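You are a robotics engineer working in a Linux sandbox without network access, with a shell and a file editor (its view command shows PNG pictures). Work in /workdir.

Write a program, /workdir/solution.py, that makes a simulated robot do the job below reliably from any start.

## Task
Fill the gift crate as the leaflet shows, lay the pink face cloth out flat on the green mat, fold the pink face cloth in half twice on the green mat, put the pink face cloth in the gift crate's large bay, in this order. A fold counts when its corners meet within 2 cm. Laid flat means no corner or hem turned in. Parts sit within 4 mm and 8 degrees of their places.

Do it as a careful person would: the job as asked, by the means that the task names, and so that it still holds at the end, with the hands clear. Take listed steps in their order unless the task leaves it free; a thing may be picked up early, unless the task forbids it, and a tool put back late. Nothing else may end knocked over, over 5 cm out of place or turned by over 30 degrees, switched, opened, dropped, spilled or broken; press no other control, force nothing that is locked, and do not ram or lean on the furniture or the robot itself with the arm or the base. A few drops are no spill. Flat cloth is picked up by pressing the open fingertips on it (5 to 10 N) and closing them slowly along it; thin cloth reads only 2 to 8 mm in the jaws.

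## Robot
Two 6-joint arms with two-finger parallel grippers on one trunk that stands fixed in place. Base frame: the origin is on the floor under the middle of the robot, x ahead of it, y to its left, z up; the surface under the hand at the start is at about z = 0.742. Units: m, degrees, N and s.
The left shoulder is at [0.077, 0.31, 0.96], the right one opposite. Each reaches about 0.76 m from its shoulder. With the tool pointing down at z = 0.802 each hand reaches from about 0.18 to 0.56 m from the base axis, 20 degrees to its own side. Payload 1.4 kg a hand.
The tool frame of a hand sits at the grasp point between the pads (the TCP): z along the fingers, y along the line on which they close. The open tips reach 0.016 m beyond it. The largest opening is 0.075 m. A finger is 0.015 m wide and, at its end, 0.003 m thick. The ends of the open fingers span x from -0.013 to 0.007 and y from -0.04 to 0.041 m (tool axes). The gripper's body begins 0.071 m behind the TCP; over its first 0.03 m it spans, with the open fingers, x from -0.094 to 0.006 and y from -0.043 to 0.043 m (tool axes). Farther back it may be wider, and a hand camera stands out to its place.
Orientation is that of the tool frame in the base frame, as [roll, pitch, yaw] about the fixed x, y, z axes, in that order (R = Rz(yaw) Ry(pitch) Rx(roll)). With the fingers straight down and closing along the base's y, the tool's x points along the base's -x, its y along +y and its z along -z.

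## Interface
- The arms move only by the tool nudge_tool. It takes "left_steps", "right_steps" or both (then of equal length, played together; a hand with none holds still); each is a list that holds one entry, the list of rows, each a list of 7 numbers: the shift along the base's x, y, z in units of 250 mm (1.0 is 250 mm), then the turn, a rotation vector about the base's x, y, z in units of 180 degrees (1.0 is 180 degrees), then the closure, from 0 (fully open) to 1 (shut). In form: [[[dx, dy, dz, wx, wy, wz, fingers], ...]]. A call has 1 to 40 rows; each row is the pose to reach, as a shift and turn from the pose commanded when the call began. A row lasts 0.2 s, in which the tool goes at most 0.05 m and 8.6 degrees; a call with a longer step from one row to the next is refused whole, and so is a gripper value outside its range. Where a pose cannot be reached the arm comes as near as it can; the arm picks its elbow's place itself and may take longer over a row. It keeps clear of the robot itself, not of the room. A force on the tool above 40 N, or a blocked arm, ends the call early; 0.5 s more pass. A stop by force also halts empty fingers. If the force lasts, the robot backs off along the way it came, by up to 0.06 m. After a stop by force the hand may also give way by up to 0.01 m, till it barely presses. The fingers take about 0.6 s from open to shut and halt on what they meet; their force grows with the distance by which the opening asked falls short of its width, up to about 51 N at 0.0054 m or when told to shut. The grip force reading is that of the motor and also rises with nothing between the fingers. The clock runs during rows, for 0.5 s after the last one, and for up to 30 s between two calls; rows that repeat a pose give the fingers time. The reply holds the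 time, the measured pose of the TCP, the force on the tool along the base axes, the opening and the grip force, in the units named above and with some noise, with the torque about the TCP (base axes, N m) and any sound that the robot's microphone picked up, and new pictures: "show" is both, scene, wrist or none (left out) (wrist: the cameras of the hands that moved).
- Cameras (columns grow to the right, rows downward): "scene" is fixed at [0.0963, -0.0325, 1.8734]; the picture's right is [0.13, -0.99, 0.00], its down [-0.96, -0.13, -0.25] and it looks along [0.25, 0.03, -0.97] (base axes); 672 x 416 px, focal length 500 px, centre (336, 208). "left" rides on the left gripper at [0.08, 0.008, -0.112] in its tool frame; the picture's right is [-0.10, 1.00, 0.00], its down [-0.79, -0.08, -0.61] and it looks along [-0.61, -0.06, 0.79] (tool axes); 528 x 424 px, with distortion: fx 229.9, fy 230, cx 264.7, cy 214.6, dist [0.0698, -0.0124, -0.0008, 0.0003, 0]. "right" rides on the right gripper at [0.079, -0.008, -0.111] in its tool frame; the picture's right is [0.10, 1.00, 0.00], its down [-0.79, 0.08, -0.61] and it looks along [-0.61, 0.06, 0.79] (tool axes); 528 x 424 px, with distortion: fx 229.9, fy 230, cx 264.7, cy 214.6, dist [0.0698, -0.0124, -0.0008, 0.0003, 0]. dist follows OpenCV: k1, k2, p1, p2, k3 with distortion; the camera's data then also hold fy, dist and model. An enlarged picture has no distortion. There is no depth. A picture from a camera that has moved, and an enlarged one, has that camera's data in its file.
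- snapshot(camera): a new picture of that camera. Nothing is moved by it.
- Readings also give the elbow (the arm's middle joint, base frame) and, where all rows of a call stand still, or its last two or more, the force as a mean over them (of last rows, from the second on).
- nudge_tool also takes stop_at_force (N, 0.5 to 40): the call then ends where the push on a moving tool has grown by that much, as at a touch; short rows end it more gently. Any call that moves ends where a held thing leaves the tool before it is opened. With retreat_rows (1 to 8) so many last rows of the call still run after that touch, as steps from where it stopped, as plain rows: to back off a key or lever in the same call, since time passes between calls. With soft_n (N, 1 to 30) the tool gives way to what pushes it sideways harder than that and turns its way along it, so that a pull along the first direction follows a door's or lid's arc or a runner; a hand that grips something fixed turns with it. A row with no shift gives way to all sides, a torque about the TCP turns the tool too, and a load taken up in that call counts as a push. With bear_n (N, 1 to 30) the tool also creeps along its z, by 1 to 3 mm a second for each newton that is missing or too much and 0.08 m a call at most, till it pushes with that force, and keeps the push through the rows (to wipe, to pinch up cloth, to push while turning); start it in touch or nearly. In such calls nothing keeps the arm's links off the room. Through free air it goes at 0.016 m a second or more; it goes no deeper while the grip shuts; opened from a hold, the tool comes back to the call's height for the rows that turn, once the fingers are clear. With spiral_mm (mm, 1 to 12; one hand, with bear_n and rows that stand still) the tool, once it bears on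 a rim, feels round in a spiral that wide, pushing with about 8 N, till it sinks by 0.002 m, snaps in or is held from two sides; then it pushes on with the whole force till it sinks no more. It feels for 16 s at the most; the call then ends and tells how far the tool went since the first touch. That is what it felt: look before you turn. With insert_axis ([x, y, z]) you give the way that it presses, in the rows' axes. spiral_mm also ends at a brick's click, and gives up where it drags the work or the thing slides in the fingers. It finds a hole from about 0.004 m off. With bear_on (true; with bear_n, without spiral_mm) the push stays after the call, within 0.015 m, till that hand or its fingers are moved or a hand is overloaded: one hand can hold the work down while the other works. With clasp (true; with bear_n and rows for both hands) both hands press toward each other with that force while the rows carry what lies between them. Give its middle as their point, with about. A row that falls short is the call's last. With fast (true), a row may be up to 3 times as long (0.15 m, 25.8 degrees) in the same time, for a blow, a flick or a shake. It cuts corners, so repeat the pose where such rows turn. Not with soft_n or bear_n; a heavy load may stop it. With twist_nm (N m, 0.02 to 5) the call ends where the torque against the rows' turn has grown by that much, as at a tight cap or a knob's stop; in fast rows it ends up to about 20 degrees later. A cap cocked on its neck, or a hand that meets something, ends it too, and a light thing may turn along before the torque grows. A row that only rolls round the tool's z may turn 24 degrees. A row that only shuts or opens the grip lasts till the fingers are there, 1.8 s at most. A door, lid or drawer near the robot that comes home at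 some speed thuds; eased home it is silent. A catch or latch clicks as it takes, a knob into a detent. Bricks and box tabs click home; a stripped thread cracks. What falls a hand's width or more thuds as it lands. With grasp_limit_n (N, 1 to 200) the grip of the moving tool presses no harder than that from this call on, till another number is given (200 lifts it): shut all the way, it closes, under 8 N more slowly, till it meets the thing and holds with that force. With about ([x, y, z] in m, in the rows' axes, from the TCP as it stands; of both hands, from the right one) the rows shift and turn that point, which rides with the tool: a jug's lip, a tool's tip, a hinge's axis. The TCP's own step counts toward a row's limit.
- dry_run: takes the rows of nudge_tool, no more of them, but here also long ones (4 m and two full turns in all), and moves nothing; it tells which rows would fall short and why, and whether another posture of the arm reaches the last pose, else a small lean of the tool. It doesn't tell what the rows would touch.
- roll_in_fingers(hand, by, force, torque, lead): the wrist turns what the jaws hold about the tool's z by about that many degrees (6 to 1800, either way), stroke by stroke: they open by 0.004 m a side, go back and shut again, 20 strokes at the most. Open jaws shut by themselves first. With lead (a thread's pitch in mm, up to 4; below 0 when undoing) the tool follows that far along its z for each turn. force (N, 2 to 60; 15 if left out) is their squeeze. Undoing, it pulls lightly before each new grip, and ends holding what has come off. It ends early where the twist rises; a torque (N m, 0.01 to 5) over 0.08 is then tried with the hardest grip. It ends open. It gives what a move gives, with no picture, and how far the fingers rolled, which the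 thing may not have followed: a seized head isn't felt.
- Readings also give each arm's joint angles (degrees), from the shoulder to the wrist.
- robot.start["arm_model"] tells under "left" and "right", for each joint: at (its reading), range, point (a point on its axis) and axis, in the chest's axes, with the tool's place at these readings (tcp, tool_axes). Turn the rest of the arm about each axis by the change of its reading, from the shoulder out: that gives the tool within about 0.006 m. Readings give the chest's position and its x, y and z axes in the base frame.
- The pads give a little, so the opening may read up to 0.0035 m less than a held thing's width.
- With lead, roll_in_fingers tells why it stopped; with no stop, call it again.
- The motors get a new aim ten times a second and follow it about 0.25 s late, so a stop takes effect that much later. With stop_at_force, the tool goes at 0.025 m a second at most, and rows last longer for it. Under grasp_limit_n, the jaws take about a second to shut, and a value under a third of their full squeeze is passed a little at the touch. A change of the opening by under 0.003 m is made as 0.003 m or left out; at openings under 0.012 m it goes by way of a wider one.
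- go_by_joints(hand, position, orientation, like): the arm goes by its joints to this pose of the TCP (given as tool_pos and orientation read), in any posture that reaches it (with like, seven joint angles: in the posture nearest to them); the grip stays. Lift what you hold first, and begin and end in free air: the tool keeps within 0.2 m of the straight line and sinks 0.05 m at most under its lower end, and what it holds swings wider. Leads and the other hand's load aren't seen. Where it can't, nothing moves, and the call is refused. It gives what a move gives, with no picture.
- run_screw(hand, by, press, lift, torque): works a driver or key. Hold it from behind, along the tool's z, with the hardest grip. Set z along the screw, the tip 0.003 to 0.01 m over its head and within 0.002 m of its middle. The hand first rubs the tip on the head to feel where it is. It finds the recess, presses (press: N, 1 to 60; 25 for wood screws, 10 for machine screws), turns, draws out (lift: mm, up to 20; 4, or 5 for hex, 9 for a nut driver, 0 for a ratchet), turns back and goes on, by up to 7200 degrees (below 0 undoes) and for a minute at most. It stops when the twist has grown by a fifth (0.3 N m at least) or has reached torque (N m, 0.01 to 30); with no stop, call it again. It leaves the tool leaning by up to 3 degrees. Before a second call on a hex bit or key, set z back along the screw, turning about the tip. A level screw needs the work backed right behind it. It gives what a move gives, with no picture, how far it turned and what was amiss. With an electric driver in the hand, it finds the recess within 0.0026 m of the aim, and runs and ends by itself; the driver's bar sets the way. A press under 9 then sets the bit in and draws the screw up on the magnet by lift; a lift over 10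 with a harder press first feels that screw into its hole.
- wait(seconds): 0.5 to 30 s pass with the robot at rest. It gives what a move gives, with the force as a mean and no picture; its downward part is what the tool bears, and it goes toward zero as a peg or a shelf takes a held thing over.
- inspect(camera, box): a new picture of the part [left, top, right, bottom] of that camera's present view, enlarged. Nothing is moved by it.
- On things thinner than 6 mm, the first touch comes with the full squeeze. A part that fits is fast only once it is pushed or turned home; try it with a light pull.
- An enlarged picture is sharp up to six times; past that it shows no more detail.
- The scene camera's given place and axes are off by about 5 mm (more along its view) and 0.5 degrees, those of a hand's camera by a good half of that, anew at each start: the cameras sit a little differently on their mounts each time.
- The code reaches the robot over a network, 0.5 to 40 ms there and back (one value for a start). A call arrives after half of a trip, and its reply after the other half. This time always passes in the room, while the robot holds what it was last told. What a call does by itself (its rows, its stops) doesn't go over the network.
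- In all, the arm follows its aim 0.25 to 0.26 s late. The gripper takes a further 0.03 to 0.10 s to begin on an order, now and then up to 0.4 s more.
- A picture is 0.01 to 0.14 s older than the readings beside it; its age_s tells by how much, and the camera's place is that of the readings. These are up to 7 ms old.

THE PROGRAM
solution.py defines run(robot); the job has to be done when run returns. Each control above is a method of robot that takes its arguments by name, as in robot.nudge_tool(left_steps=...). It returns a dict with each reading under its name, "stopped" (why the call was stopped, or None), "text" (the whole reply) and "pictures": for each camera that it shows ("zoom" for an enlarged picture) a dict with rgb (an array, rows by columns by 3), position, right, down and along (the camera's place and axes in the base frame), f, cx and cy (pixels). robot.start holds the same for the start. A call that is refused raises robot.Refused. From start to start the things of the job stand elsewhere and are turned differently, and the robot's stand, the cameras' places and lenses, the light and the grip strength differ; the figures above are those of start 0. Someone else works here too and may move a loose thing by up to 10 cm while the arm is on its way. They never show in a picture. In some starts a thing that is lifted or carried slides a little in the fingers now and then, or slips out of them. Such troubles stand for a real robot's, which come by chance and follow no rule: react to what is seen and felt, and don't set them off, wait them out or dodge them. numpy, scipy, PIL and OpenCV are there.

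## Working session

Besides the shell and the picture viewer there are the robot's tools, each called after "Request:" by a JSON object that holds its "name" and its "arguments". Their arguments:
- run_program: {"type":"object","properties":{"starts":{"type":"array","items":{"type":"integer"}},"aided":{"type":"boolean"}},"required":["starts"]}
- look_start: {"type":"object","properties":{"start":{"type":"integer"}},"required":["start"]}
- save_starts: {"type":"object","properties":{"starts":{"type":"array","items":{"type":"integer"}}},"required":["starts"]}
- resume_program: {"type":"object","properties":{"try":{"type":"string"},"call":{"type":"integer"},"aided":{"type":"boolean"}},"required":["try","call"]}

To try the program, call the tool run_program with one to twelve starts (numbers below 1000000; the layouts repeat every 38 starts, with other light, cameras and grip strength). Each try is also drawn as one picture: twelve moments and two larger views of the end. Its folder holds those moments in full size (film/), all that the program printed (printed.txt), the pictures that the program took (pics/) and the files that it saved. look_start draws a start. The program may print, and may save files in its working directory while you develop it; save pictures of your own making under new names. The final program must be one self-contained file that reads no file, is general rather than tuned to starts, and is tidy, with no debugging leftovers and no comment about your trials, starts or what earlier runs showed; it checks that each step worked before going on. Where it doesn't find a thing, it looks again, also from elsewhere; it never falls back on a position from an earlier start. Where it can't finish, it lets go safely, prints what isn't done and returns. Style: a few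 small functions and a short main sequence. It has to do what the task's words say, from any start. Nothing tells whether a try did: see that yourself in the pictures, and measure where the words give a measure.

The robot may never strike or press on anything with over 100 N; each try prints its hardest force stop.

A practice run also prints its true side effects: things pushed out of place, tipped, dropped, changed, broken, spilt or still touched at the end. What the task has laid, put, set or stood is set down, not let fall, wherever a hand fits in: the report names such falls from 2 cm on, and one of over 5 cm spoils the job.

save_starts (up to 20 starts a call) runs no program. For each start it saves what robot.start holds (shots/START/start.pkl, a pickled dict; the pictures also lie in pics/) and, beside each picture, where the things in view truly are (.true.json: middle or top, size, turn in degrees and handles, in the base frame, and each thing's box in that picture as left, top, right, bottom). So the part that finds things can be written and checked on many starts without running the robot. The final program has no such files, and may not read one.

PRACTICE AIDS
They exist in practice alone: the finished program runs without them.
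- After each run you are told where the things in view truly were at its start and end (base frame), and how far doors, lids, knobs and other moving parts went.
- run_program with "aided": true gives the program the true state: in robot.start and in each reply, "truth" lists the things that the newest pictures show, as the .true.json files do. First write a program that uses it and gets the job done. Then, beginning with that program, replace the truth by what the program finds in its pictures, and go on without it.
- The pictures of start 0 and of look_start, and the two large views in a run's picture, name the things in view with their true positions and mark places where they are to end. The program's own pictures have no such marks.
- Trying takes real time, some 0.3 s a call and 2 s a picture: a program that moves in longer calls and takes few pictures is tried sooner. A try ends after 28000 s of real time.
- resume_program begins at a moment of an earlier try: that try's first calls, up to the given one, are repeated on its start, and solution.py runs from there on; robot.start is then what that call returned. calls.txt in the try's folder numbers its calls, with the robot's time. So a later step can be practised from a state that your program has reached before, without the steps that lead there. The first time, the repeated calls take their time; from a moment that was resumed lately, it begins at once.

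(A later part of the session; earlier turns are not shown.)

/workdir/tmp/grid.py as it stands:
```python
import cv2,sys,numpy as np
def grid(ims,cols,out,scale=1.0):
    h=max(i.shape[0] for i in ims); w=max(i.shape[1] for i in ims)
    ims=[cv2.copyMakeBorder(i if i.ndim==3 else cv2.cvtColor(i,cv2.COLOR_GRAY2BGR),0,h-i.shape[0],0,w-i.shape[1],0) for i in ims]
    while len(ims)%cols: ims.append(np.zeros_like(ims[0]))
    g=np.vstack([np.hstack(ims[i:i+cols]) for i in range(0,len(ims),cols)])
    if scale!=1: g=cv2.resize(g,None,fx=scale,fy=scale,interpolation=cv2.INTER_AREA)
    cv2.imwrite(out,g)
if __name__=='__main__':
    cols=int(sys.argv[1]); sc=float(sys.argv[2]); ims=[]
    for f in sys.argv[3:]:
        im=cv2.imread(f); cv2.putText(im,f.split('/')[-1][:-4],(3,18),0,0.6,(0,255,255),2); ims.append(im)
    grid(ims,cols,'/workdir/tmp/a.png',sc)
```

```bash
cd /workdir && cat src/h_cloth.py src/j_main.py
```

```text
# ---------------------------------------------------------------- seeing the cloth

CLOTH, LAYER, STEP = 0.26, 0.005, 0.002  # its side, its thickness, and the grid on which it is mapped


def cloth_evidence(rig, view, points, z):
    """1 where a view shows cloth at points of a level plane, -1 where it shows mat, table or crate, else 0."""
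    tints, seen = from_above(view, points, z)
    no_arm = view.hidden.any()
    beside = np.maximum(is_table(tints) * no_arm, is_wood(tints)) * (rig.off_mat(points) > -0.01)
    return seen * (is_pink(tints) - np.maximum(is_green(tints), beside))


@dataclass
class Corner:
    """A corner that lies bare on the mat, the way from it into the cloth, and how clearly it shows."""
    place: np.ndarray
    inward: np.ndarray
    score: float


class Cloth:
    """The cloth's outline as several views show it, and how surely each place is cloth."""

    def __init__(self, rig, views, layers, around):
        self.points, self.heights = grid(around, 0.34, STEP), (MAT_Z + 0.002, MAT_Z + LAYER * layers)
        sights = np.array([cloth_evidence(rig, view, self.points, z) for view in views for z in self.heights])
        self.evidence = np.float32(sights.sum(0) / np.maximum(abs(sights).sum(0), 3))
        mask = cv2.morphologyEx(np.uint8((sights.min(0) > -0.3) & (self.evidence > 0.3)), cv2.MORPH_OPEN, disc(1))
        found = max(cv2.findContours(mask, cv2.RETR_EXTERNAL, cv2.CHAIN_APPROX_NONE)[0], key=cv2.contourArea,
                    default=np.zeros((1, 1, 2), np.int32))
        self.mask = cv2.drawContours(0 * mask, [found], 0, 1, -1)
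        self.outline = self.points[found[:, 0, 1], found[:, 0, 0]]
        self.area, self.middle = self.mask.sum() * STEP ** 2, self.points[self.mask > 0].mean(0)

    def bare_corners(self):
        """The places that look most like a right-angled corner lying flat."""
        around, directions, scores = grid(np.zeros(2), 0.04, STEP), np.arange(0, 360, 7.5), []
        weight = (length(around) > 0.002) * (length(around) < 0.04) / (length(around) + 0.004)
        for direction in directions:
            off = wrap(bearing(np.moveaxis(around, -1, 0)) - direction)
            sectors = [(1, -38, 0), (1, 0, 38), (-1, -100, -54), (-1, 54, 100)]
            kernels = [sign * weight * (off >= low) * (off <= high) for sign, low, high in sectors] + [-weight * (abs(off) > 100)]
            fits = [cv2.filter2D(self.evidence, -1, np.float32(kernel / abs(kernel.sum()))) for kernel in kernels]
            scores.append((2 * np.mean(fits, 0) + np.min(fits, 0)) / 3)
        best, direction = np.max(scores, 0) * cv2.dilate(self.mask, disc(2)), directions[np.argmax(scores, 0)]
        peaks = (best == ndimage.maximum_filter(best, 15)) & (best > 0.3)
        corners = [Corner(*found) for found in zip(self.points[peaks], heading(direction[peaks]).T, best[peaks])]
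        return sorted(corners, key=lambda corner: -corner.score)[:8]

    def frame(self, yaw):
        """The outline's own corners, taken as a rectangle turned about so: near right, far right, far left, near left."""
        turned = cv2.minAreaRect(np.float32(self.outline))[2]
        diagonals = rectangle((2, 2), yaw=yaw + wrap(turned - yaw, 90))
        reach = self.outline @ diagonals.T
        return np.array([self.outline[column > column.max() - 0.0015].mean(0) for column in reach.T]) + diagonals * STEP / 2

    def is_flat(self):
        """Whether it lies open, with no corner or hem turned in."""
        corners = self.frame(0)
        sides = length(corners - np.roll(corners, 1, 0))
        return sides.min() > CLOTH - 0.008 and length(corners[:2] - corners[2:]).min() > 1.414 * CLOTH - 0.008 and (
            self.area > 0.94 * CLOTH ** 2)

    def has_moved(self, rig, views):
        """Whether these views show the mat where the cloth was."""
        inner = self.points[cv2.erode(self.mask, disc(4)) > 0]
        sights = [np.max([cloth_evidence(rig, view, inner, z) for z in self.heights], 0) for view in views]
        return any((sight < -0.5).sum() * STEP ** 2 > 3e-4 for sight in sights)


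def see_cloth(rig, layers, expected):
    """Look at the cloth with all the cameras: within these corners, and again where it reaches beyond them."""
    for _ in range(3):
        views, middle = [], expected.mean(0)
        frame = at(expected + 0.025 * np.sign(expected - middle), MAT_Z)
        for arm in sorted(rig.arms, key=lambda arm: length(arm.position[:2] - middle)):
            rig.park(rig.other(arm))
            views += [rig.look(arm.name) for _ in tour(rig, arm, frame, 2, apart=55)]
        rig.park(arm)
        views.append(rig.look("scene", at(rectangle((0.5, 0.5), middle), MAT_Z)))
        cloth = Cloth(rig, views, layers, middle)
        note_cloth(rig, cloth, views)
        if cloth.area < 0.15 * CLOTH ** 2:
            expected = rig.mat_corners()
        elif (abs(cloth.outline - middle) < abs(expected - middle).max(0) + 0.045).all():
            return cloth
        else:
            expected = cloth.frame(0)
    raise Trouble("the cloth was not found")


def corner_patch(view, place, outward, z):
    """A fine level grid round a corner, whose rows and columns run out over its two edges, and what a view shows there."""
    points = grid(np.array([-0.015, -0.015]), 0.045, 0.0005) @ spin(outward - 45)[:2, :2].T + place
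    return points, *from_above(view, points, z)


def outer_corner(view, place, outward, z, within):
    """The corner of the box round all the cloth that reaches within this distance of its farthest tip."""
    points, tints, seen = corner_patch(view, place, outward, z)
    pink = np.uint8(seen & (cv2.GaussianBlur(np.float32(is_pink(tints)), (0, 0), 1) > 0.5))
    cells = np.argwhere(cv2.morphologyEx(pink, cv2.MORPH_OPEN, disc(2)))
    if not len(cells):
        return points[0, 0]
    return points[tuple(cells[cells.sum(1) >= cells.sum(1).max() - 2000 * within].max(0))]


def top_corner(view, place, outward, z):
    """The corner of the uppermost sheet: where the first sharp edges meet, as one goes outward from its middle."""
    points, tints, _ = corner_patch(view, place, outward, z)
    shade, scores = np.float32(tints[..., 2] + 0.7 * tints[..., 0]), []
    for image in (shade, shade.T):
        slope = abs(cv2.Sobel(cv2.GaussianBlur(image, (0, 0), 1.2, sigmaY=3), -1, 1, 0))
        sharp = cv2.morphologyEx(slope, cv2.MORPH_TOPHAT, np.ones((1, 13))) * (slope == cv2.dilate(slope, np.ones((1, 7))))
        edges = np.float32(ramp(sharp / (np.median(slope[:50, :50]) + 1e-6), 3.5, 7))
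        first = cv2.GaussianBlur(np.diff(np.maximum.accumulate(edges, 1), prepend=np.float32(0)), (0, 0), 3, sigmaY=0.1)
        scores.append(0.05 + cv2.filter2D(first, -1, np.linspace(0, 1, 40)[:, None], anchor=(0, 39)))
    return points[np.unravel_index((scores[0] * scores[1].T).argmax(), shade.shape)]


@dataclass
class Stack:
    """Corners that lie on one another: the lowest and the uppermost, the way out from them, and how far they are apart."""
    corners: np.ndarray
    outward: float
    spread: float = 0.0

    @property
    def middle(self):
        return self.corners[:, :2].mean(0)

    def slide(self, view):
        """How far this view shows them to have slid."""
        axes, z = spin(self.outward - 45)[:2, :2], self.corners[0, 2]
        expected = axes @ (view.on_plane(view.project(self.corners), z)[:, :2] @ axes).max(0)
        slid = outer_corner(view, expected, self.outward, z, 0.012) - expected
        return slid * (length(slid) < 0.035)


def see_stack(rig, place, outward, layers):
    """Measure the corners near a place: from straight above, and aslant from outside, which shows the lowest."""
    views = look_along(rig, block((0.11, 0.11), MAT_Z, 0.77, place - 0.015 * heading(outward)), [outward + 180])[1]
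    low = MAT_Z + (0.003 if rig.off_mat(place) < 0 else 0.006)
    high = low + 0.0065 * layers
    found = np.array([outer_corner(views[-1], place, outward, low, 0.0015), top_corner(views[0], place, outward, high),
                      outer_corner(views[0], place, outward, (low + high) / 2, 0.012) - 0.002 * heading(outward)])
    stack = Stack(at(found[:2], np.array([low, high])), outward, length(found[:layers, None] - found[:layers]).max())
    note_stack(rig, stack, found, layers, place, views)
    return stack


# ---------------------------------------------------------------- the job

CLOTH_STEPS = (spread, fold_toward_robot, fold_to_the_right, put_in_bay, shake_out)
LAYERS = (1, 1, 2, 4, 4)  # of the cloth, after so many steps
WITHIN = {2: 0.02, 3: 0.0165, 4: 0.0175}  # how far apart its corners may be seen then
STOWED, SPOILED = 4, -1


def steps_done(bench, cloth, hoped, leeway):
    """How many steps the cloth shows as done, where so many are hoped for."""
    rig, crate = bench.rig, bench.crate
    if hoped == SPOILED:
        return SPOILED
    if hoped < 2:
        return int(cloth.is_flat() and length(cloth.middle - folding_place(rig)) < 0.035)
    in_bay = (abs((at(cloth.outline, RIM_Z) - crate.position) @ crate.axes[:, :2] - BAY) < BAY_SIZE / 2 + 0.004).all()
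    done = hoped if in_bay else min(hoped, 3)
    if not in_bay and rig.off_mat(cloth.outline).max() > 0.005:
        return SPOILED
    return done if fold_error(rig, cloth, LAYERS[done]) < WITHIN[done] + leeway else SPOILED


def fold_and_stow(bench):
    """Spread the cloth, fold it twice and lay it in the bay. It is looked at after each step, and begun anew if need be."""
    rig, expected = bench.rig, rectangle((0.25, 0.3), bench.rig.mat)
    done = misses = spreads = restarts = 0
    while restarts < 6 and misses < 10 and spreads < 20:
        cloth = see_cloth(rig, LAYERS[done], expected)
        hoped, done = done, steps_done(bench, cloth, done, min(0.0015 * restarts, 0.005))
        restarts += done == SPOILED != hoped
        note_stage(bench, cloth, done)
        if done == STOWED:
            return
        if done == 0 and spreads % 4 == 3 and cloth.area < 0.85 * CLOTH ** 2:
            done = SPOILED
        if done == 3:
            check_crate(bench)
        expected = CLOTH_STEPS[done](bench, cloth, misses)
        if expected is None:
            misses, expected = misses + 1, cloth.frame(0)
        else:
            misses, spreads, done = 0, spreads + 1 if done < 1 else 0, done + 1
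    raise Trouble("the cloth does not lie as it should")


def set_things_down(rig):
    """Lower what a hand still holds till it rests, and let it go."""
    for arm in rig.arms:
        if arm.opening == 0:
            lower(rig, arm, tips_of(rig, arm)[2] - MAT_Z - 0.005)
            rig.fingers(arm, OPEN, rows=4)
            rig.shift(arm, 0.08 * UP)


def run(robot):
    rig = Rig(robot)
    bench = Bench(rig)
    steps = [("finding the mat and the crate", find_things), ("filling the crate", fill_crate),
             ("folding the cloth and laying it in the bay", fold_and_stow), ("checking the crate", check_crate)]
    for number, (_, step) in enumerate(steps):
        try:
            step(bench)
        except (Trouble, robot.Refused) as trouble:
            print(f"Not done: {'; '.join(name for name, _ in steps[number:])} ({trouble}).")
            set_things_down(rig)
            break
    for arm in rig.arms:
        rig.park(arm)
```

```bash
cd /workdir && cat dev/dbg.py dev/full.py dev/c4.py dev/lab.py; cat tmp/S; cat tmp/k4.py tmp/k5.py tmp/env.py
```

```text
# ---- DEV helpers
import pickle, os
np.set_printoptions(precision=4, suppress=True, linewidth=200)
KEEP_VIEWS=False
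def log(*a):
    with open('log.txt','a') as f: print(*a, file=f)
def mm(v): return (np.asarray(v)*1000).round(1).tolist()
def truth(r,name):
    for t in r.get('truth',[]):
        if t['name']==name: return t
class Spy:
    def __init__(s,robot): s.r=robot; s.start=robot.start; s.Refused=robot.Refused; s.n=0; s.last=robot.start; s.T={}; s.note(robot.start); s.clock=0
    def odd(s,k,r):
        t=[l for l in r.get('text','').split('\n') if any(w in l for w in ('short','reach','clear','limit','sound','thud','left the'))]
        if t: log('  TEXT',s.n,k,' | '.join(t)[:400])
    def note(s,r):
        for t in r.get('truth',[]): s.T[t['name']]=t
    def __getattr__(s,k):
        def f(**kw):
            s.n+=1; r=getattr(s.r,k)(**kw); s.last=r; s.note(r); s.odd(k,r); s.clock=r.get('clock',s.clock); return r
        return f
class _P(pickle.Pickler):
    def persistent_id(s,o):
        if isinstance(o,type) and globals().get(o.__name__) is o and o.__module__==Rig.__module__: return o.__name__
        if isinstance(o,type(log)) and globals().get(o.__name__) is o: return o.__name__
        if isinstance(o,Spy): return 'None'
class _U(pickle.Unpickler):
    def persistent_load(s,k): return globals().get(k)
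def dump(o,path):
    with open(path,'wb') as f: _P(f).dump(o)
def undump(path):
    with open(path,'rb') as f: return _U(f).load()
def save_state(rig,name,*extra):
    dump((rig,extra),f'{name}.pkl'); log('STATE',name,'call',rig.robot.n)
def shot(rig,tag,top=0.85):
    P=np.concatenate([at(rig.mat_corners(),z) for z in (MAT_Z,top)])
    v=rig.picture('scene',rig.box('scene',P)); rig.nshot=getattr(rig,'nshot',0)+1
    cv2.imwrite(f's{rig.nshot:02d}_{tag}.png',v.rgb[:,:,::-1].astype(np.uint8)); t=rig.robot.T.get('pink face cloth')
    if t: log('  film',tag,t['lies_open'],t['top_z'],offs(t))
    return t
def brief(rig,tag,arms=None):
    log(tag,(rig.robot.last.get('stopped') or '')[:70] if 'touch' not in tag else '',*[f"{a.name[0]} {mi(rig.pose(a)[0]+TIP*rig.pose(a)[1][:,2])} f{mi(a.force/1000)} gap{a.gap*1000:.1f}" for a in arms or rig.arms])
def note(rig,text,view=None,part=None):
    r=rig.robot; out=f'{r.n:3d} {r.clock:5.0f} {text}'
    t=part and isinstance(r,Spy) and r.T.get(part.name)
    if t and part.position is not None and view is not None:
        off=rig.mat-np.array(r.T['green mat']['top'][:2]); out+=f" err {mm(part.position+part.axes[:,2]*part.size[2]/2-np.array(t['centre'])-np.r_[off,0])} tilt {t['tilt']}"
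    if part is not None and hasattr(part,'fit'): out+=f' fit {part.fit.seen.mean():.1f}/{part.fit.share:.2f}'
    log(out)
    if view is not None and getattr(rig,'last_saved',None)!=r.n:
        rig.last_saved=r.n; im=np.ascontiguousarray(view.rgb[:,:,::-1]).astype(np.uint8)
        if part is not None and part.position is not None:
            for p in view.project(part.outline(view)[::2,0]):
                if abs(p).max()<5000: cv2.circle(im,tuple(np.rint(p*16).astype(int)),10,(0,255,0),-1,cv2.LINE_AA,4)
        cv2.imwrite(f'v{r.n:03d}_{text.split()[0].strip("?")}.jpg',im)
        if KEEP_VIEWS: dump((replace(view,rgb=view.rgb.astype(np.uint8)),part and replace(part),rig.mat,dict(r.T),[(rig.pose(a),a.gap) for a in rig.arms]),f'v{r.n:03d}.pkl')
def film(rig,tag):
    shot(rig,tag,0.95)
def note_cloth(rig,cl,views):
    r=rig.robot; t=r.T.get('pink face cloth'); q=cl.frame(rig.mat_yaw)
    out=f'{r.n:3d} {r.clock:5.0f} CLOTH {cl.area/CLOTH**2:.3f} {'FLAT' if cl.is_flat() else ''} {mi(length(q-np.roll(q,-1,0)))} {mi(length(q[:2]-q[2:]))} mid {mi(cl.middle-rig.mat)}'
    im=cv2.resize(cv2.cvtColor(np.uint8((cl.evidence+1)*60),cv2.COLOR_GRAY2BGR),None,fx=2,fy=2); px=lambda p:(np.asarray(p)-cl.points[0,0])/STEP*2+0.5
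    P=cv2.resize(np.float32(cl.points),None,fx=2,fy=2); acc=[(v.sample(v.rgb,v.project(at(P,0.747))),v.shows(v.project(at(P,0.747)))) for v in views[:-1]]
    im=np.ascontiguousarray((sum(a*s[...,None] for a,s in acc)/np.maximum(sum(s*1. for a,s in acc),1)[...,None])[:,:,::-1].astype(np.uint8))
    for p in px(cl.outline)[::2]: cv2.circle(im,tuple(np.rint(p).astype(int)),0,(255,255,0))
    for p in px(q): cv2.circle(im,tuple(np.rint(p).astype(int)),3,(0,255,0),1)
    if t:
        c=np.array(t['own_corners'])[:,:2]+true_off(rig); d=length(c[:,None]-c[None]); out+=f" | open {t['lies_open']} top {t['top_z']} {offs(t)}"
        for p in px(c): cv2.circle(im,tuple(np.rint(p).astype(int)),2,(0,0,255),-1)
    m=px(cl.middle).astype(int).clip(190,490); cv2.imwrite(f'c{r.n:03d}.png',np.ascontiguousarray(im[m[1]-190:m[1]+190,m[0]-190:m[0]+190].transpose(1,0,2)[::-1,::-1])); log(out)
    dump((rig.mat,[replace(v,rgb=v.rgb.astype(np.uint8)) for v in views],dict(r.T)),f'c{r.n:03d}.pkl')
def true_off(rig):
    if not hasattr(rig,'off'): rig.off=rig.mat-(np.array([t for t in rig.robot.start['truth'] if t['name']=='green mat'][0]['top'][:2]) if any(t['name']=='green mat' for t in rig.robot.start.get('truth',[])) else np.array(rig.robot.T['green mat']['top'][:2]))
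    return rig.off

def mi(v): return str(np.rint(np.asarray(v)*1000).astype(int).tolist()).replace(' ','')
def offs(t):
    c=np.array(t['own_corners'])[:,:2]; d=length(c[:,None]-c[None])
    if t['lies_open']>0.7: return 'd '+mi(d[np.triu_indices(4,1)])
    return f"30{mi(c[3]-c[0])} 21{mi(c[2]-c[1])} 01{mi(c[0]-c[1])} 32{mi(c[3]-c[2])} c1{mi(c[1])}"+(f' MAX {d.max()*1000:.0f}' if d.max()<0.1 else '')
def tune(name,*values):
    v=values[int.from_bytes(os.urandom(2),'big')%len(values)]; log('TUNE',name,v); return v
def cloth_only(robot):
    rig=Rig(Spy(robot)); find_mat(rig); rig.look('scene'); bench=Bench(rig)
    bench.crate=Crate(at(rig.on_mat(-0.025,-0.325),RIM_Z),spin(rig.mat_yaw))
    for p in bench.parts: p.position=bench.crate.place(p.place); bench.seated.append(p)
    return rig,bench
def guarded(main):
    def run(robot):
        try: main(robot)
        except Exception as e:
            import traceback; log(traceback.format_exc()); print('EXC',repr(e)[:200],[f'{f.name}:{f.lineno}' for f in traceback.extract_tb(e.__traceback__)[1:]])
    return run
def true_c(rig): return np.array(rig.robot.T['pink face cloth']['own_corners'])+np.r_[true_off(rig),0]
def note_stack(rig,stack,found,layers,place,views):
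    out=f'{rig.robot.n:3d} STACK {layers} {stack.outward:.0f} spread {stack.spread*1000:.0f}'
    if 'pink face cloth' in rig.robot.T:
        c=true_c(rig); m=c[np.argsort(length(c[:,:2]-place))[:layers]]; m=m[np.argsort(m[:,2])]
        if layers==4: m=np.array([m[0],m[1],*sorted(m[2:],key=lambda p:p[1])])
        out+=f' true {length(m[:,None,:2]-m[:,:2]).max()*1000:.0f} bot {mi(found[0]-m[0,:2])} top {mi(found[1]-m[-1,:2])}'
        dump((place,stack.outward,layers,rig.off_mat(place),[replace(v,rgb=v.rgb.astype(np.uint8)) for v in views],m),f'k{rig.robot.n:03d}.pkl')
    log(out)
def note_slide(rig,arm,stack,slid):
    out=f' slid {arm.name[0]} {mi(slid)}'
    if 'pink face cloth' in rig.robot.T:
        c=true_c(rig); m=c[np.argsort(length(c[:,:2]-stack.middle))[:len(stack.corners)]]; out+=f' true {mi(m[:,:2].mean(0)-stack.middle)}'
    log(out)
def note_plan(bench,part,plan):
    g,s=plan.goal,plan.setting
    note(bench.rig,f'PLAN {part.name} {plan.score*1000:.1f} '+(g and f'{plan.arm.name} yaw {bearing(np.cross(g.turn[:,1],UP)):.0f} lean {np.degrees(np.arcsin(-g.turn[2,0])):.0f} roll {np.degrees(g.turn[2,1]):.0f} gap {g.opening*1000:.0f} to {mi(s.place)} yaw {wrap(s.yaw-90):.0f} tip {s.tip}' or ''))
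def note_found(rig,part,place,views,near):
    r=rig.robot; t=r.T.get(part.name); out=f'{r.n:3d} {r.clock:5.0f} FOUND {part.name} spot {mi(place)}'
    if part.position is not None: out+=f' at {mi(part.middle)} tilt {np.degrees(np.arccos(part.axes[2,2])):.0f} to {bearing(part.axes[:,2]):.0f}'
    if t: out+=f" | true {mi(np.array(t['centre'])+np.r_[true_off(rig),0])} tilt {t['tilt']}"
    log(out); u8=lambda V:[replace(v,rgb=v.rgb.astype(np.uint8)) for v in V]
    dump((replace(part),place,u8(views),u8(near),t,t and true_off(rig)),f'f{r.n:03d}.pkl'); ims=[]
    for v in near:
        im=np.ascontiguousarray(v.rgb[:,:,::-1]).astype(np.uint8)
        if part.position is not None:
            for p in v.project(part.outline(v)[::2,0]):
                if abs(p).max()<5000: cv2.circle(im,tuple(np.rint(p*16).astype(int)),24,(0,255,0),-1,cv2.LINE_AA,4)
        ims.append(cv2.resize(im,(260,260),interpolation=cv2.INTER_AREA))
    if ims: cv2.imwrite(f'f{r.n:03d}.jpg',np.hstack(ims))
def note_stage(bench,cloth,done):
    save_state(bench.rig,f'st{bench.rig.robot.n}',replace_maps(bench),cloth); log('STAGE',done)
def replace_maps(bench):
    import copy; b=copy.copy(bench); b.maps=[]; return b
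_run=run; CAP=1600
@guarded
def run(robot):
    spy=Spy(robot); _note=spy.note
    def note(r):
        _note(r)
        if spy.clock>CAP: raise TimeoutError('clock')
    spy.note=note
    _run(spy); print('clock',round(spy.clock))
@guarded
def run(robot):
    rig,bench=cloth_only(robot); expected=rectangle((0.25,0.3),rig.mat); misses=0; stage=0; cycles=0; spreads=0
    for i in range(26):
        layers=(1,1,2,4,4)[stage]
        cloth=see_cloth(rig,layers,expected)
        if stage<2: stage=int(cloth.is_flat() and length(cloth.middle-folding_place(rig))<0.035)
        elif fold_error(rig,cloth,layers)>0.035: stage=-1
        if stage==0 and spreads>=3 and cloth.area<0.85*CLOTH**2: stage=-1
        save_state(rig,f'st{rig.robot.n}',bench,cloth); log('STAGE',stage)
        if stage==4:
            cycles+=1; stage=-1
            if cycles==2: return
        while True:
            r=(spread,fold_toward_robot,fold_to_the_right,put_in_bay,shake_out)[stage](bench,cloth,misses)
            if r is not None or stage>=0 or misses>8: break
            misses+=1; cloth=see_cloth(rig,layers,cloth.frame(0))
        if r is None: misses+=1; expected=cloth.frame(0); stage=max(stage,0)
        else: misses=0; expected=r; spreads=spreads+1 if stage==0 else 0; stage+=1
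def load(robot,path):
    rig,extra=undump(path); rig.robot=Spy(robot); rig.call('wait',seconds=0.5); return rig,extra
def obs(rig,tag,centre=None,arm=None,half=0.1):
    t=rig.robot.T.get('pink face cloth')
    if centre is None: centre=np.array(t['centre'][:2])+true_off(rig)
    P=block((2*half,2*half),MAT_Z,0.82,centre[:2]); rig.nobs=getattr(rig,'nobs',0)+1
    v=rig.picture('scene',rig.box('scene',P)); cv2.imwrite(f'o{rig.nobs:02d}_{tag}.png',v.rgb[:,:,::-1].astype(np.uint8))
    if arm:
        v=rig.picture(arm.name,rig.frames[arm.name]); cv2.imwrite(f'w{rig.nobs:02d}_{tag}.png',v.rgb[:,:,::-1].astype(np.uint8))
    t=rig.robot.T.get('pink face cloth'); c=np.array(t['own_corners']); d=length(c[:,None,:2]-c[None,:,:2])
    log(f" {tag:8s} c1{mi(c[1]-[0,0,MAT_Z])} 2{mi(c[2]-c[1])} 3{mi(c[3]-c[1])} 0{mi(c[0]-c[1])} top {t['top_z']} MAX {d.max()*1000:.0f}")
    return c+np.r_[true_off(rig),0]
class Still:
    def __init__(s,cloth): s.outline=cloth.outline
    def has_moved(s,*a): return False
def show(run,scale=0.4,cols=6):
    pass
def obs1(rig,tag,centre,half=0.11,top=0.84):
    P=block((2*half,1.2*half),MAT_Z,top,centre[:2]); rig.nobs=getattr(rig,'nobs',0)+1
    v=rig.picture('scene',rig.box('scene',P)); cv2.imwrite(f'o{rig.nobs:02d}_{tag}.png',v.rgb[:,:,::-1].astype(np.uint8))
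    t=rig.robot.T.get('pink face cloth'); c=np.array(t['own_corners'])+np.r_[true_off(rig),-MAT_Z]
    log(f" {tag:6s} c0{mi(c[0])} c1{mi(c[1])} 30{mi(c[3]-c[0])} 21{mi(c[2]-c[1])} L-c3{mi(tips_of(rig,rig.left)-MAT_Z*UP-c[3])} R-c2{mi(tips_of(rig,rig.right)-MAT_Z*UP-c[2])}")
    return c
#!/usr/bin/env python3
import sys,glob,re
for d in sorted(glob.glob(f'/workdir/runs/{sys.argv[1]}_start*')):
    print('==',d.split('start')[1]); line=''
    for l in open(d+'/log.txt'):
        if m:=re.search(r'^ *(\d+) +\d+ CLOTH ([\d.]+) *(FLAT)?.*open [\d.]+ top [\d.]+ (.*)',l):
            o=re.sub(r' c1\[.*?\]','',m[4]); a=float(m[2])
            line+=f' @{m[1]} A{a:.2f}'+(' FLAT' if m[3] else ''); off=o
        elif m:=re.search(r'STACK (\d) \S+ spread (\d+) true (\d+)',l): line+=f' s{m[2]}/{m[3]}'
        elif m:=re.search(r'^STAGE (-?\d)',l):
            line+=f' S{m[1]}'
            if int(m[1])>=2 or ' s' in line[-14:]: print(line,off); line=''
            else: line+=';'
        elif l.startswith(' shut'): line+=' g'+'/'.join(re.findall(r'gap([\d.]+)',l))
        elif 'TEXT' in l and 'left the tool' not in l: line+=' !'+(re.search(r'meet the (\w+)|can.t take|force',l) or ['?'])[0].split()[-1]
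        elif 'TUNE' in l: line+=' '+'='.join(l.split()[1:])
        elif 'scoop' in l: line+=' sc'+l.split()[-1]
        elif 'film shake' in l: line+='~'
        elif 'moved' in l: line+=' MOVED'
    print(line)
import sys; sys.path.insert(0,'tmp')
from env import *
if len(sys.argv)>2: exec(open(sys.argv[2]).read())
ims=[];E=[]
for f in sorted(glob.glob(sys.argv[1])):
    place,outward,layers,offm,V,m=undump(f)
    for v in V: v.rgb=v.rgb.astype(np.float32)
    low = MAT_Z + (0.003 if offm < 0 else 0.006); high=low+0.0065*layers; R=spin(outward-45)[:2,:2]
    m=m[np.argsort(m[:,2])]
    top=top_corner(V[0],place,outward,high); bot=outer_corner(V[-1],place,outward,low,0.0015); box=outer_corner(V[0], place, outward, (low + high) / 2, 0.012) - 0.002 * heading(outward)
    et=min(((top-p[:2])@R for p in m[-(layers//2):]),key=length); eb=min(((bot-p[:2])@R for p in m[:layers//2]),key=length); ex=box@R-(m[:,:2]@R).max(0)
    found=np.array([bot,top,box])[:layers]
    E.append([layers,*et,*eb,*ex,length(found[:,None]-found).max()-length(m[:,None,:2]-m[:,:2]).max()])
    if length(et)>0.0055 or length(eb)>0.0055:
        print(f[5:],layers,'top',mi(et),'bot',mi(eb),'z',mi(m[:,2]-low),*[mi(unit(at(place,low)-v.position)/10) for v in V])
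        row=[]
        for v,z,p in ((V[0],high,top),(V[-1],low,bot)):
            P,t,_=corner_patch(v,place,outward,z); im=np.ascontiguousarray(v.sample(v.rgb,v.project(at(P,z)))[:,:,::-1].clip(0,255).astype(np.uint8))
            im=cv2.resize(im,None,fx=1.3,fy=1.3); px=lambda p:((p-P[0,0])@R)/0.0005*1.3
            dots(im,px(v.on_plane(v.project(m),z)[:,:2]),(0,255,255),2); dots(im,px(p),(255,0,0),2); row.append(im)
        ims.append(np.hstack(row))
E=np.array(E)
for l in (2,4):
    e=E[E[:,0]==l,1:]*1000; print(l,len(e),'med',np.median(e,0).round(1),'sd',e.std(0).round(1))
n=4; ims+=[ims[0]*0]*(-len(ims)%n)
cv2.imwrite('tmp/a.png',np.vstack([np.hstack(ims[i:i+n]) for i in range(0,len(ims),n)]))
import sys; sys.path.insert(0,'tmp')
from env import *
ims=[]
for f in [f for g in sys.argv[3:] for f in sorted(glob.glob(g))]:
    place,outward,layers,offm,V,m=undump(f)
    if layers!=4 or (offm>0)!=(sys.argv[1]=='bay'): continue
    for v in V: v.rgb=v.rgb.astype(np.float32)
    low = MAT_Z + (0.003 if offm < 0 else 0.006); high=low+0.0065*layers; R=spin(outward-45)[:2,:2]
    row=[]; c=m[:,:2].mean(0)
    for v in V:
        P,t,_=corner_patch(v,c+0.007*heading(outward),outward,low+0.012); im=np.ascontiguousarray((v.sample(v.rgb,v.project(at(P,low+0.012)))[:,:,::-1]*1.3).clip(0,255).astype(np.uint8))
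        im=cv2.resize(im,None,fx=1.6,fy=1.6); px=lambda p:((p-P[0,0])@R)/0.0005*1.6
        for q,col in zip(m,((0,0,255),(0,255,255),(0,255,0),(255,0,0))): dots(im,px(v.on_plane(v.project(q),low+0.012)[:2]),col,2.5)
        row.append(im)
    im=np.hstack(row); cv2.putText(im,f'{f[5:-4]} {length(m[:,None,:2]-m[:,:2]).max()*1000:.0f}',(3,14),0,0.5,(0,255,255)); ims.append(im)
n=int(sys.argv[2]); ims+=[ims[0]*0]*(-len(ims)%n)
cv2.imwrite('tmp/a.png',np.vstack([np.hstack(ims[i:i+n]) for i in range(0,len(ims),n)]))
import glob,json,sys,pickle
sys.path.insert(0,'/workdir/tmp')
for f in sorted(glob.glob('/workdir/src/*.py')): exec(compile(open(f).read(),f,'exec'))
exec(open('/workdir/dev/dbg.py').read())
from grid import grid as montage
def true(s):
    T={}
    for c in ('scene','left','right'):
        for t in json.load(open(f'/workdir/shots/{s}/pics/000_{c}.true.json'))['things']: T[t['name']]=t
    return T
def bgr(v): return np.ascontiguousarray(v.rgb[:,:,::-1]).clip(0,255).astype(np.uint8)
def dots(im,P,col=(0,255,0),r=1):
    for p in np.reshape(P,(-1,2)):
        if abs(p).max()<5000: cv2.circle(im,tuple(np.rint(p*16).astype(int)),int(r*16),col,-1,cv2.LINE_AA,4)
    return im
def survey(s):
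    rig,V=undump(f'/workdir/runs/019_start{s}/survey.pkl'); m=at(rig.mat,MAT_Z)
    for c,v,j in V: v.rgb=v.rgb.astype(np.float32); v.position=m+(v.position-m)*1.0102
    T=true(s); off=rig.mat-(np.array(T["gift crate's large bay"]['top'][:2])+[-0.019,0.325])
    return rig,V,T,off
```

```bash
cd /workdir && cat src/d_rig.py
```

```text
# ---------------------------------------------------------------- moving and looking

SAFE_Z = 0.835  # above everything that stands on the table within reach


@dataclass
class Goal:
    """A pose of a tool and an opening of its fingers; what is left out stays as it is."""
    position: np.ndarray = None
    turn: np.ndarray = None
    opening: float = None


def lowest(position, turn):
    """Height of the lowest point of a hand."""
    points, radii = hand_points(position, turn)
    return (points[:, 2] - radii).min()


def off_stand(position, turn, opening=OPEN):
    """How far a hand at this read pose keeps from the plate that the arms stand on."""
    points, radii = hand_points(position, turn, opening)
    beyond = np.stack([points[:, 0] - 0.162, abs(points[:, 1]) - 0.45, points[:, 2] - 0.855], 1)
    return (length(np.maximum(beyond, 0)) + np.minimum(beyond.max(1), 0) - radii).min()


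def in_steps(paths, shift_limit, turn_limit):
    """Paths of poses and openings, by hand, cut into steps that are no longer than this and keep time."""
    rows = {arm: path[:1] for arm, path in paths.items()}
    for stops in list(zip(*paths.values()))[1:]:
        legs = {arm: (rows[arm][-1], stop[0] - rows[arm][-1][0], rotvec(stop[1] @ rows[arm][-1][1].T), stop[2])
                for arm, stop in zip(paths, stops)}
        count = int(np.ceil(max(max(length(shift) / shift_limit, length(turn) / turn_limit, 1e-3)
                                for _, shift, turn, _ in legs.values())))
        for arm, ((position, axes, opening), shift, turn, wanted) in legs.items():
            rows[arm] += [(position + t * shift, rot(t * turn) @ axes, opening + t * (wanted - opening))
                          for t in np.arange(1, count + 1) / count]
    return rows


def mat_edge(inside, outside):
    return is_green(inside) * is_table(outside)


def finger_edge(inside, _outside):
    return ramp(length(inside[..., :2] - [-0.03, 0.1]), 0.25, 0.15) * ramp(inside[..., 2], -0.4, -0.7)


class Rig:
    """The robot, moved and seen in true coordinates."""

    def __init__(self, robot):
        self.robot = robot
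        self.left, self.right = self.arms = [Arm(name, robot.start) for name in ("left", "right")]
        self.frames = {name: [0, 0, *picture["rgb"].shape[1::-1]] for name, picture in robot.start["pictures"].items()}
        self.whites, self.wide = {}, {}
        self.calibration = Calibration()
        self.mat, self.mat_yaw = None, 0.0

    def other(self, arm):
        return self.right if arm is self.left else self.left

    def nearer(self, place):
        return min(self.arms, key=lambda arm: arm.distance(place))

    def call(self, control, **arguments):
        reply = getattr(self.robot, control)(**arguments)
        for arm in self.arms:
            arm.read(reply)
        return reply

    def corrected(self, arm, position, turn, joints):
        twist = self.calibration.twist(Stance.of(arm.name, position, arm, joints))
        true_turn = rot(twist[3:]) @ turn
        return position + twist[:3] + true_turn @ arm.finger_offset, true_turn

    def pose(self, arm):
        """The true position and axes of a tool."""
        return self.corrected(arm, arm.position, arm.turn, arm.joints)

    def reading(self, arm, position, turn):
        """The pose that is read when the tool truly has this one."""
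        read, read_turn = position, turn
        for _ in range(2):
            true, true_turn = self.corrected(arm, read, read_turn, arm.inverse(read, read_turn))
            read, read_turn = read + position - true, turn @ true_turn.T @ read_turn
        return read, read_turn

    def slack(self, arm, position, turn):
        return arm.slack(*self.reading(arm, position, turn))

    def play(self, rows, **options):
        """Send rows of read poses and openings, by hand. Returns why the motion stopped early, or None."""
        origins, count = {arm: (arm.position, arm.turn) for arm in rows}, max(map(len, rows.values()))
        for first in range(0, count, 40):
            steps = {}
            for arm, path in rows.items():
                (position, turn), part = origins[arm], (path + path[-1:] * (count - len(path)))[first:first + 40]
                steps[arm.name + "_steps"] = [[[*((p - position) / 0.25).tolist(), *(rotvec(t @ turn.T) / np.pi).tolist(),
                                                float(np.clip(1 - o / OPEN, 0, 1))] for p, t, o in part]]
                origins[arm], arm.opening = part[-1][:2], part[-1][2]
            stopped = self.call("nudge_tool", **steps, **options)["stopped"]
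            if stopped:
                return stopped
        return None

    def through(self, paths, speed=0.2, rest=0, **options):
        """Move in straight lines through read poses and openings, all hands in step, at up to speed (m/s)."""
        rows = in_steps({arm: [(arm.position, arm.turn, arm.opening), *path] for arm, path in paths.items()},
                        0.2 * speed, min(0.13, speed))
        rows = in_steps({arm: path[:1] + [(*arm.within_reach(p, t), o) for p, t, o in path[1:]]
                         for arm, path in rows.items()}, 0.048, 0.145)
        stopped = self.play({arm: path[1:] + path[-1:] * rest for arm, path in rows.items()}, **options)
        if not stopped and any(length(arm.position - path[-1][0]) > 0.025 for arm, path in rows.items()):
            return "the hand did not get there"
        return stopped

    def move(self, goals, speed=0.2, **options):
        """Move in straight lines through each hand's list of goals."""
        paths = {}
        for arm, wanted in goals.items():
            (position, turn), opening, paths[arm] = self.pose(arm), arm.opening, []
            for goal in wanted:
                position = position if goal.position is None else np.asarray(goal.position, float)
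                turn = turn if goal.turn is None else goal.turn
                opening = opening if goal.opening is None else goal.opening
                paths[arm].append((*self.reading(arm, position, turn), opening))
        return self.through(paths, speed, **options)

    def go(self, arm, position=None, turn=None, opening=None, speed=0.2, **options):
        return self.move({arm: [Goal(position, turn, opening)]}, speed, **options)

    def shift(self, arm, by, speed=0.1, **options):
        return self.through({arm: [(arm.position + by, arm.turn, arm.opening)]}, speed, **options)

    def settle(self, goals, within=0.0015, speed=0.1, **options):
        """Go to a pose with each hand, and again while friction leaves one short of it."""
        for _ in range(3):
            stopped = self.move({arm: [goal] for arm, goal in goals.items()}, speed, **options)
            if stopped or all(length(self.pose(arm)[0] - goal.position) < within for arm, goal in goals.items()):
                return stopped
        return None

    def fingers(self, arm, opening, rows=2, **options):
        steps = [(arm.position, arm.turn, arm.opening + (opening - arm.opening) * (i + 1) / rows) for i in range(rows)]
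        return self.play({arm: steps + steps[-1:]}, **options)

    def off_leaflets(self, points):
        """How far these points keep from where leaflets may lean behind the mat."""
        return 0.195 + 0.35 * (points[..., 2] - TABLE_Z) - (points[..., :2] - self.mat) @ heading(self.mat_yaw)

    def in_the_clear(self, arm, position, turn, floor):
        """A read pose raised above floor, and the same drawn back from the leaflets."""
        raised = position + UP * max(floor - lowest(position, turn), 0)
        for _ in range(15):
            raised = raised + UP * 0.01 * (off_stand(raised, turn) < 0.012)
        points, radii = hand_points(raised, turn)
        back = 0 if self.mat is None else max((radii - self.off_leaflets(points)).max(), 0)
        return raised, raised - back * at(heading(arm.outward(position)), 0)

    def travel(self, arm, position, turn, opening=None, floor=SAFE_Z, speed=0.22):
        """Go by the joints, with the hand above floor and clear of the leaflets between the two ends."""
        opening = arm.opening if opening is None else opening
        end = self.reading(arm, np.asarray(position, float), turn)
        out, back = self.in_the_clear(arm, arm.position, arm.turn, floor), self.in_the_clear(arm, *end, floor)
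        first, last = arm.inverse(out[1], arm.turn), arm.inverse(back[1], end[1])
        path = [(p, arm.turn, arm.opening) for p in out]
        for t in np.linspace(0, 1, int(abs(last - first).max() / 14) + 2)[1:-1]:
            p, axes, _ = arm.forward(first + t * (last - first))
            path.append((self.in_the_clear(arm, p, axes, floor)[1], axes, opening))
        path += [(p, end[1], opening) for p in (back[1], back[0], end[0])]
        before = [arm.position] + [p for p, _, _ in path]
        path = [stop for stop, p in zip(path[:-1], before) if length(stop[0] - p) > 0.003] + path[-1:]
        return self.through({arm: path}, speed)

    def park(self, arm):
        """Take a hand out of the other's way."""
        position, turn = arm.base + [0.17, arm.side * 0.24, 0.02], fingers_down(arm.side * 55)
        if length(arm.position - position) > 0.04:
            self.travel(arm, position, turn, OPEN, floor=0.9)

    def picture(self, camera, box):
        """A picture with the camera's pose as it is read."""
        data = self.robot.inspect(camera=camera, box=[int(round(b)) for b in box])["pictures"]["zoom"]
        view = View(data["rgb"].astype(np.float32), np.array(data["position"]),
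                    np.stack([data["right"], data["down"], data["along"]], 1), data["f"],
                    np.array([data["cx"], data["cy"]]), hidden=np.zeros(data["rgb"].shape[:2], np.uint8))
        if box == self.frames[camera]:
            self.whites[camera] = table_white(view.rgb, self.whites.get(camera))
            self.wide[camera] = view.f, view.centre
        view.white = self.whites[camera]
        return view

    def look(self, camera, at_points=None):
        """A view by a camera, the whole or enlarged on some points, with its pose refined on the mat's edges."""
        arm = next((arm for arm in self.arms if arm.name == camera), None)
        if arm is not None:
            self.call("wait", seconds=0.5)
        pivot = arm.position if arm else np.array([0.1, 0.0, 1.8])
        stance = Stance.of(camera, pivot, arm, arm.joints) if arm else Stance.of(camera, pivot)
        view = self.picture(camera, self.frames[camera] if at_points is None else self.box(camera, at_points))
        if arm is not None:
            view = self.without_hand(arm, view)
        if self.mat is not None:
            edges, twist = polyline(at(self.mat_corners(), MAT_Z), 70), self.calibration.twist(stance)
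            fit = fit_outline(view.shifted(twist, pivot), lambda x: pixel_pairs(view.shifted(twist + x, pivot), edges),
                              self.calibration.doubt(stance), mat_edge)
            if fit.met.sum() >= 15 and fit.share > 0.25:
                self.calibration.learn(stance, fit.x, fit.information)
        return view.shifted(self.calibration.twist(stance), pivot)

    def box(self, camera, points):
        """The part of a camera's picture in which these points lie."""
        arm = next((arm for arm in self.arms if arm.name == camera), None)
        if arm is None:
            position, axes = self.scene_pose
        else:
            position, turn = self.pose(arm)
            position = position + turn @ (arm.mount[0] - arm.finger_offset)
            axes = turn @ arm.mount[1]
        pixels = View(None, position, axes, *self.wide[camera]).project(points)
        size = np.array(self.frames[camera][2:])
        half = np.minimum((np.ptp(pixels, axis=0) / 2 + 6).clip(size / 12), size / 2)
        middle = np.clip((pixels.max(0) + pixels.min(0)) / 2, half, size - half)
        return [*(middle - half), *(middle + half)]

    def without_hand(self, arm, view):
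        """Mask the hand in its own camera's picture, and measure where the open fingers are."""
        if len(arm.finger_fits) < 5 and arm.gap > OPEN - 0.001:
            one, two = both_fingers(FINGER_EDGE, OPEN)
            edges = np.r_[polyline(one, 7, False), polyline(two[::-1], 7, False)]
            fit = fit_outline(view, lambda x: pixel_pairs(view, placed(edges, arm.position + arm.turn @ x, arm.turn)),
                              np.eye(3) * 0.003 ** 2, finger_edge)
            if fit.met.sum() > 0.6 * len(edges):
                arm.finger_fits.append((fit.x, fit.information))
        pieces = (*both_fingers(np.r_[FINGER_EDGE, FINGER_BASE], arm.gap), PALM)
        return view.without([arm.position + (piece + arm.finger_offset) @ arm.turn.T for piece in pieces])

    def mat_corners(self):
        return rectangle(MAT_SIZE, self.mat, self.mat_yaw)

    def off_mat(self, points):
        """How far these points lie outside the mat."""
        return (abs((points[..., :2] - self.mat) @ spin(self.mat_yaw)[:2, :2]) - MAT_SIZE / 2).max(-1)

    def on_mat(self, x, y):
        """A place given from the mat's middle along its sides."""
        return self.mat + spin(self.mat_yaw)[:2, :2] @ [x, y]


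def grid(centre, half, step):
    """Points of a level square grid: rows go along y and columns along x."""
    ticks = np.arange(-half, half + step / 2, step)
    return np.stack(np.meshgrid(ticks, ticks), -1) + centre[:2]


def from_above(view, points, z):
    """The tints that a view shows at points of a level plane, and whether it shows them."""
    pixels = view.project(at(points, z))
    return view.tint(view.sample(view.rgb, pixels)), view.shows(pixels)


def best_match(evidence, points, size, yaws, border=0.0, is_round=False):
    """Where a rectangle or a disc best covers the evidence on a grid, with none in its border: score, place, yaw."""
    step, found = points[0, 1, 0] - points[0, 0, 0], []
    around = grid(np.zeros(2), step * np.ceil((length(size) / 2 + border) / step), step)
    for yaw in yaws:
        beyond = length(around) - size[0] / 2 if is_round else (abs(around @ spin(yaw)[:2, :2]) - np.divide(size, 2)).max(-1)
        inside, outside = ramp(beyond, step / 2, -step / 2), (beyond > border / 3) & (beyond < border)
        kernel = np.float32(inside / inside.sum() - outside / max(outside.sum(), 1))
        score = cv2.GaussianBlur(cv2.filter2D(np.float32(evidence), -1, kernel), (0, 0), 0.7)
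        found.append((score.max() - 1e-5 * abs(yaw), np.unravel_index(score.argmax(), score.shape), yaw))
    score, cell, yaw = max(found)
    return score, points[cell], yaw


def find_mat(rig):
    """Find the green mat, by the fixed camera and the hands' cameras."""
    points = grid(np.array([0.45, 0.0]), 0.7, 0.005)
    for attempt in range(3):
        evidence = 0
        for camera, trust in (("scene", 1.0), ("left", 0.2), ("right", 0.2)):
            view = rig.look(camera)
            colours, seen = from_above(view, points, MAT_Z)
            evidence += trust * seen * (is_green(colours) - is_table(colours))
            if camera == "scene":
                rig.scene_pose = view.position, view.axes
        score, place, yaw = best_match(evidence, points, MAT_SIZE, np.arange(-30, 30.1, 1.5))
        if score > (0.45 if attempt == 0 else 0.2):
            rig.mat, rig.mat_yaw = place, yaw
            return
        for arm in rig.arms:
            rig.travel(arm, arm.base + [0.22, arm.side * (0.2 - 0.3 * attempt), 0.03],
                       fingers_down(arm.side * 15 * (1 - 3 * attempt)))
    raise Trouble("the green mat was not found")


def clear_of_room(rig, position, turn):
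    """Whether a hand keeps above the things on the table, and off the robot's stand and the leaflets."""
    points, radii = hand_points(position, turn)
    return (lowest(position, turn) > SAFE_Z and off_stand(position, turn) > 0.025 and points[:, 0].min() > 0.1
            and (rig.off_leaflets(points) > radii).all())


def viewpoints(rig, arm, points, distances=(0.26, 0.32, 0.38, 0.44, 0.5, 0.56), along=-UP):
    """Poses from which a hand's camera shows these points past its fingers, best first, each with its yaw."""
    middle, found = points.mean(0), []
    for yaw, lean, distance in itertools.product(arm.outward(middle) + np.arange(-105, 106, 15), (-12, 0, 12, 24, 36), distances):
        turn = fingers_down(yaw, lean)
        axes = turn @ arm.mount[1]
        sight = axes @ unit(np.array([0, -0.46, 1]))
        eye = middle - distance * sight
        position = eye - turn @ arm.mount[0]
        if arm.slack(position, turn) < 7 or not clear_of_room(rig, position, turn):
            continue
        local = (points - eye) @ axes
        u, v = local[:, :2].T / local[:, 2]
        margin = np.minimum(np.minimum(1.05 - abs(u), v + 0.88), np.clip(0.8 * (abs(u) - 0.35), 0, 0.5) - 0.12 - v)
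        over_stand = points[:, 0] + (eye[0] - points[:, 0]) * (0.89 - points[:, 2]) / (eye[2] - points[:, 2]) - 0.17
        missed = np.minimum(np.minimum(margin, 3 * over_stand), 0).mean()
        effort = abs(arm.inverse(position, turn) - arm.joints).max() / 400
        found.append((30 * missed - distance + sight @ along - effort, yaw, position, turn))
    return [pose[1:] for pose in sorted(found, key=lambda pose: -pose[0])]


def tour(rig, arm, points, count, apart=40, **options):
    """Take a hand's camera to places, some degrees apart, from which it sees these points."""
    used = []
    for yaw, position, turn in viewpoints(rig, arm, points, **options):
        if len(used) < count and all(abs(wrap(yaw - old)) >= apart for old in used):
            used.append(yaw)
            rig.travel(arm, position, turn)
            yield



def look_along(rig, region, ways):
    """Whole and enlarged views of a region by the nearer hand: from straight above, and aslant along these bearings."""
    arm, distances = rig.nearer(region.mean(0)), min(np.ptp(region[:, 0]), 0.14) + np.array([0.11, 0.15, 0.19, 0.25])
    rig.park(rig.other(arm))
    views = [(rig.look(arm.name), rig.look(arm.name, region)) for sight in [-UP] + [unit(at(heading(way), -1)) for way in ways]
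             for _ in tour(rig, arm, region, 1, distances=distances, along=3 * sight)]
    return [whole for whole, _ in views], [enlarged for _, enlarged in views]
```

```bash
cd /workdir && ls runs/041_start14 | grep -E '^(s|k)[0-9]' | tr '\n' ' '; echo; python3 tmp/k5.py bay 3 'runs/041*/k*.pkl'; cp tmp/a.png tmp/b.png; python3 tmp/grid.py 6 0.5 $(ls runs/041_start{14,20,2,6}/s*_{hang,bay}.png) 
```

```text
k368.pkl k379.pkl k421.pkl k472.pkl s01_open.png s02_open.png s03_fold1.png s04_open.png s05_fold2.png s06_open.png s07_hang.png s08_bay.png s09_open.png 
```

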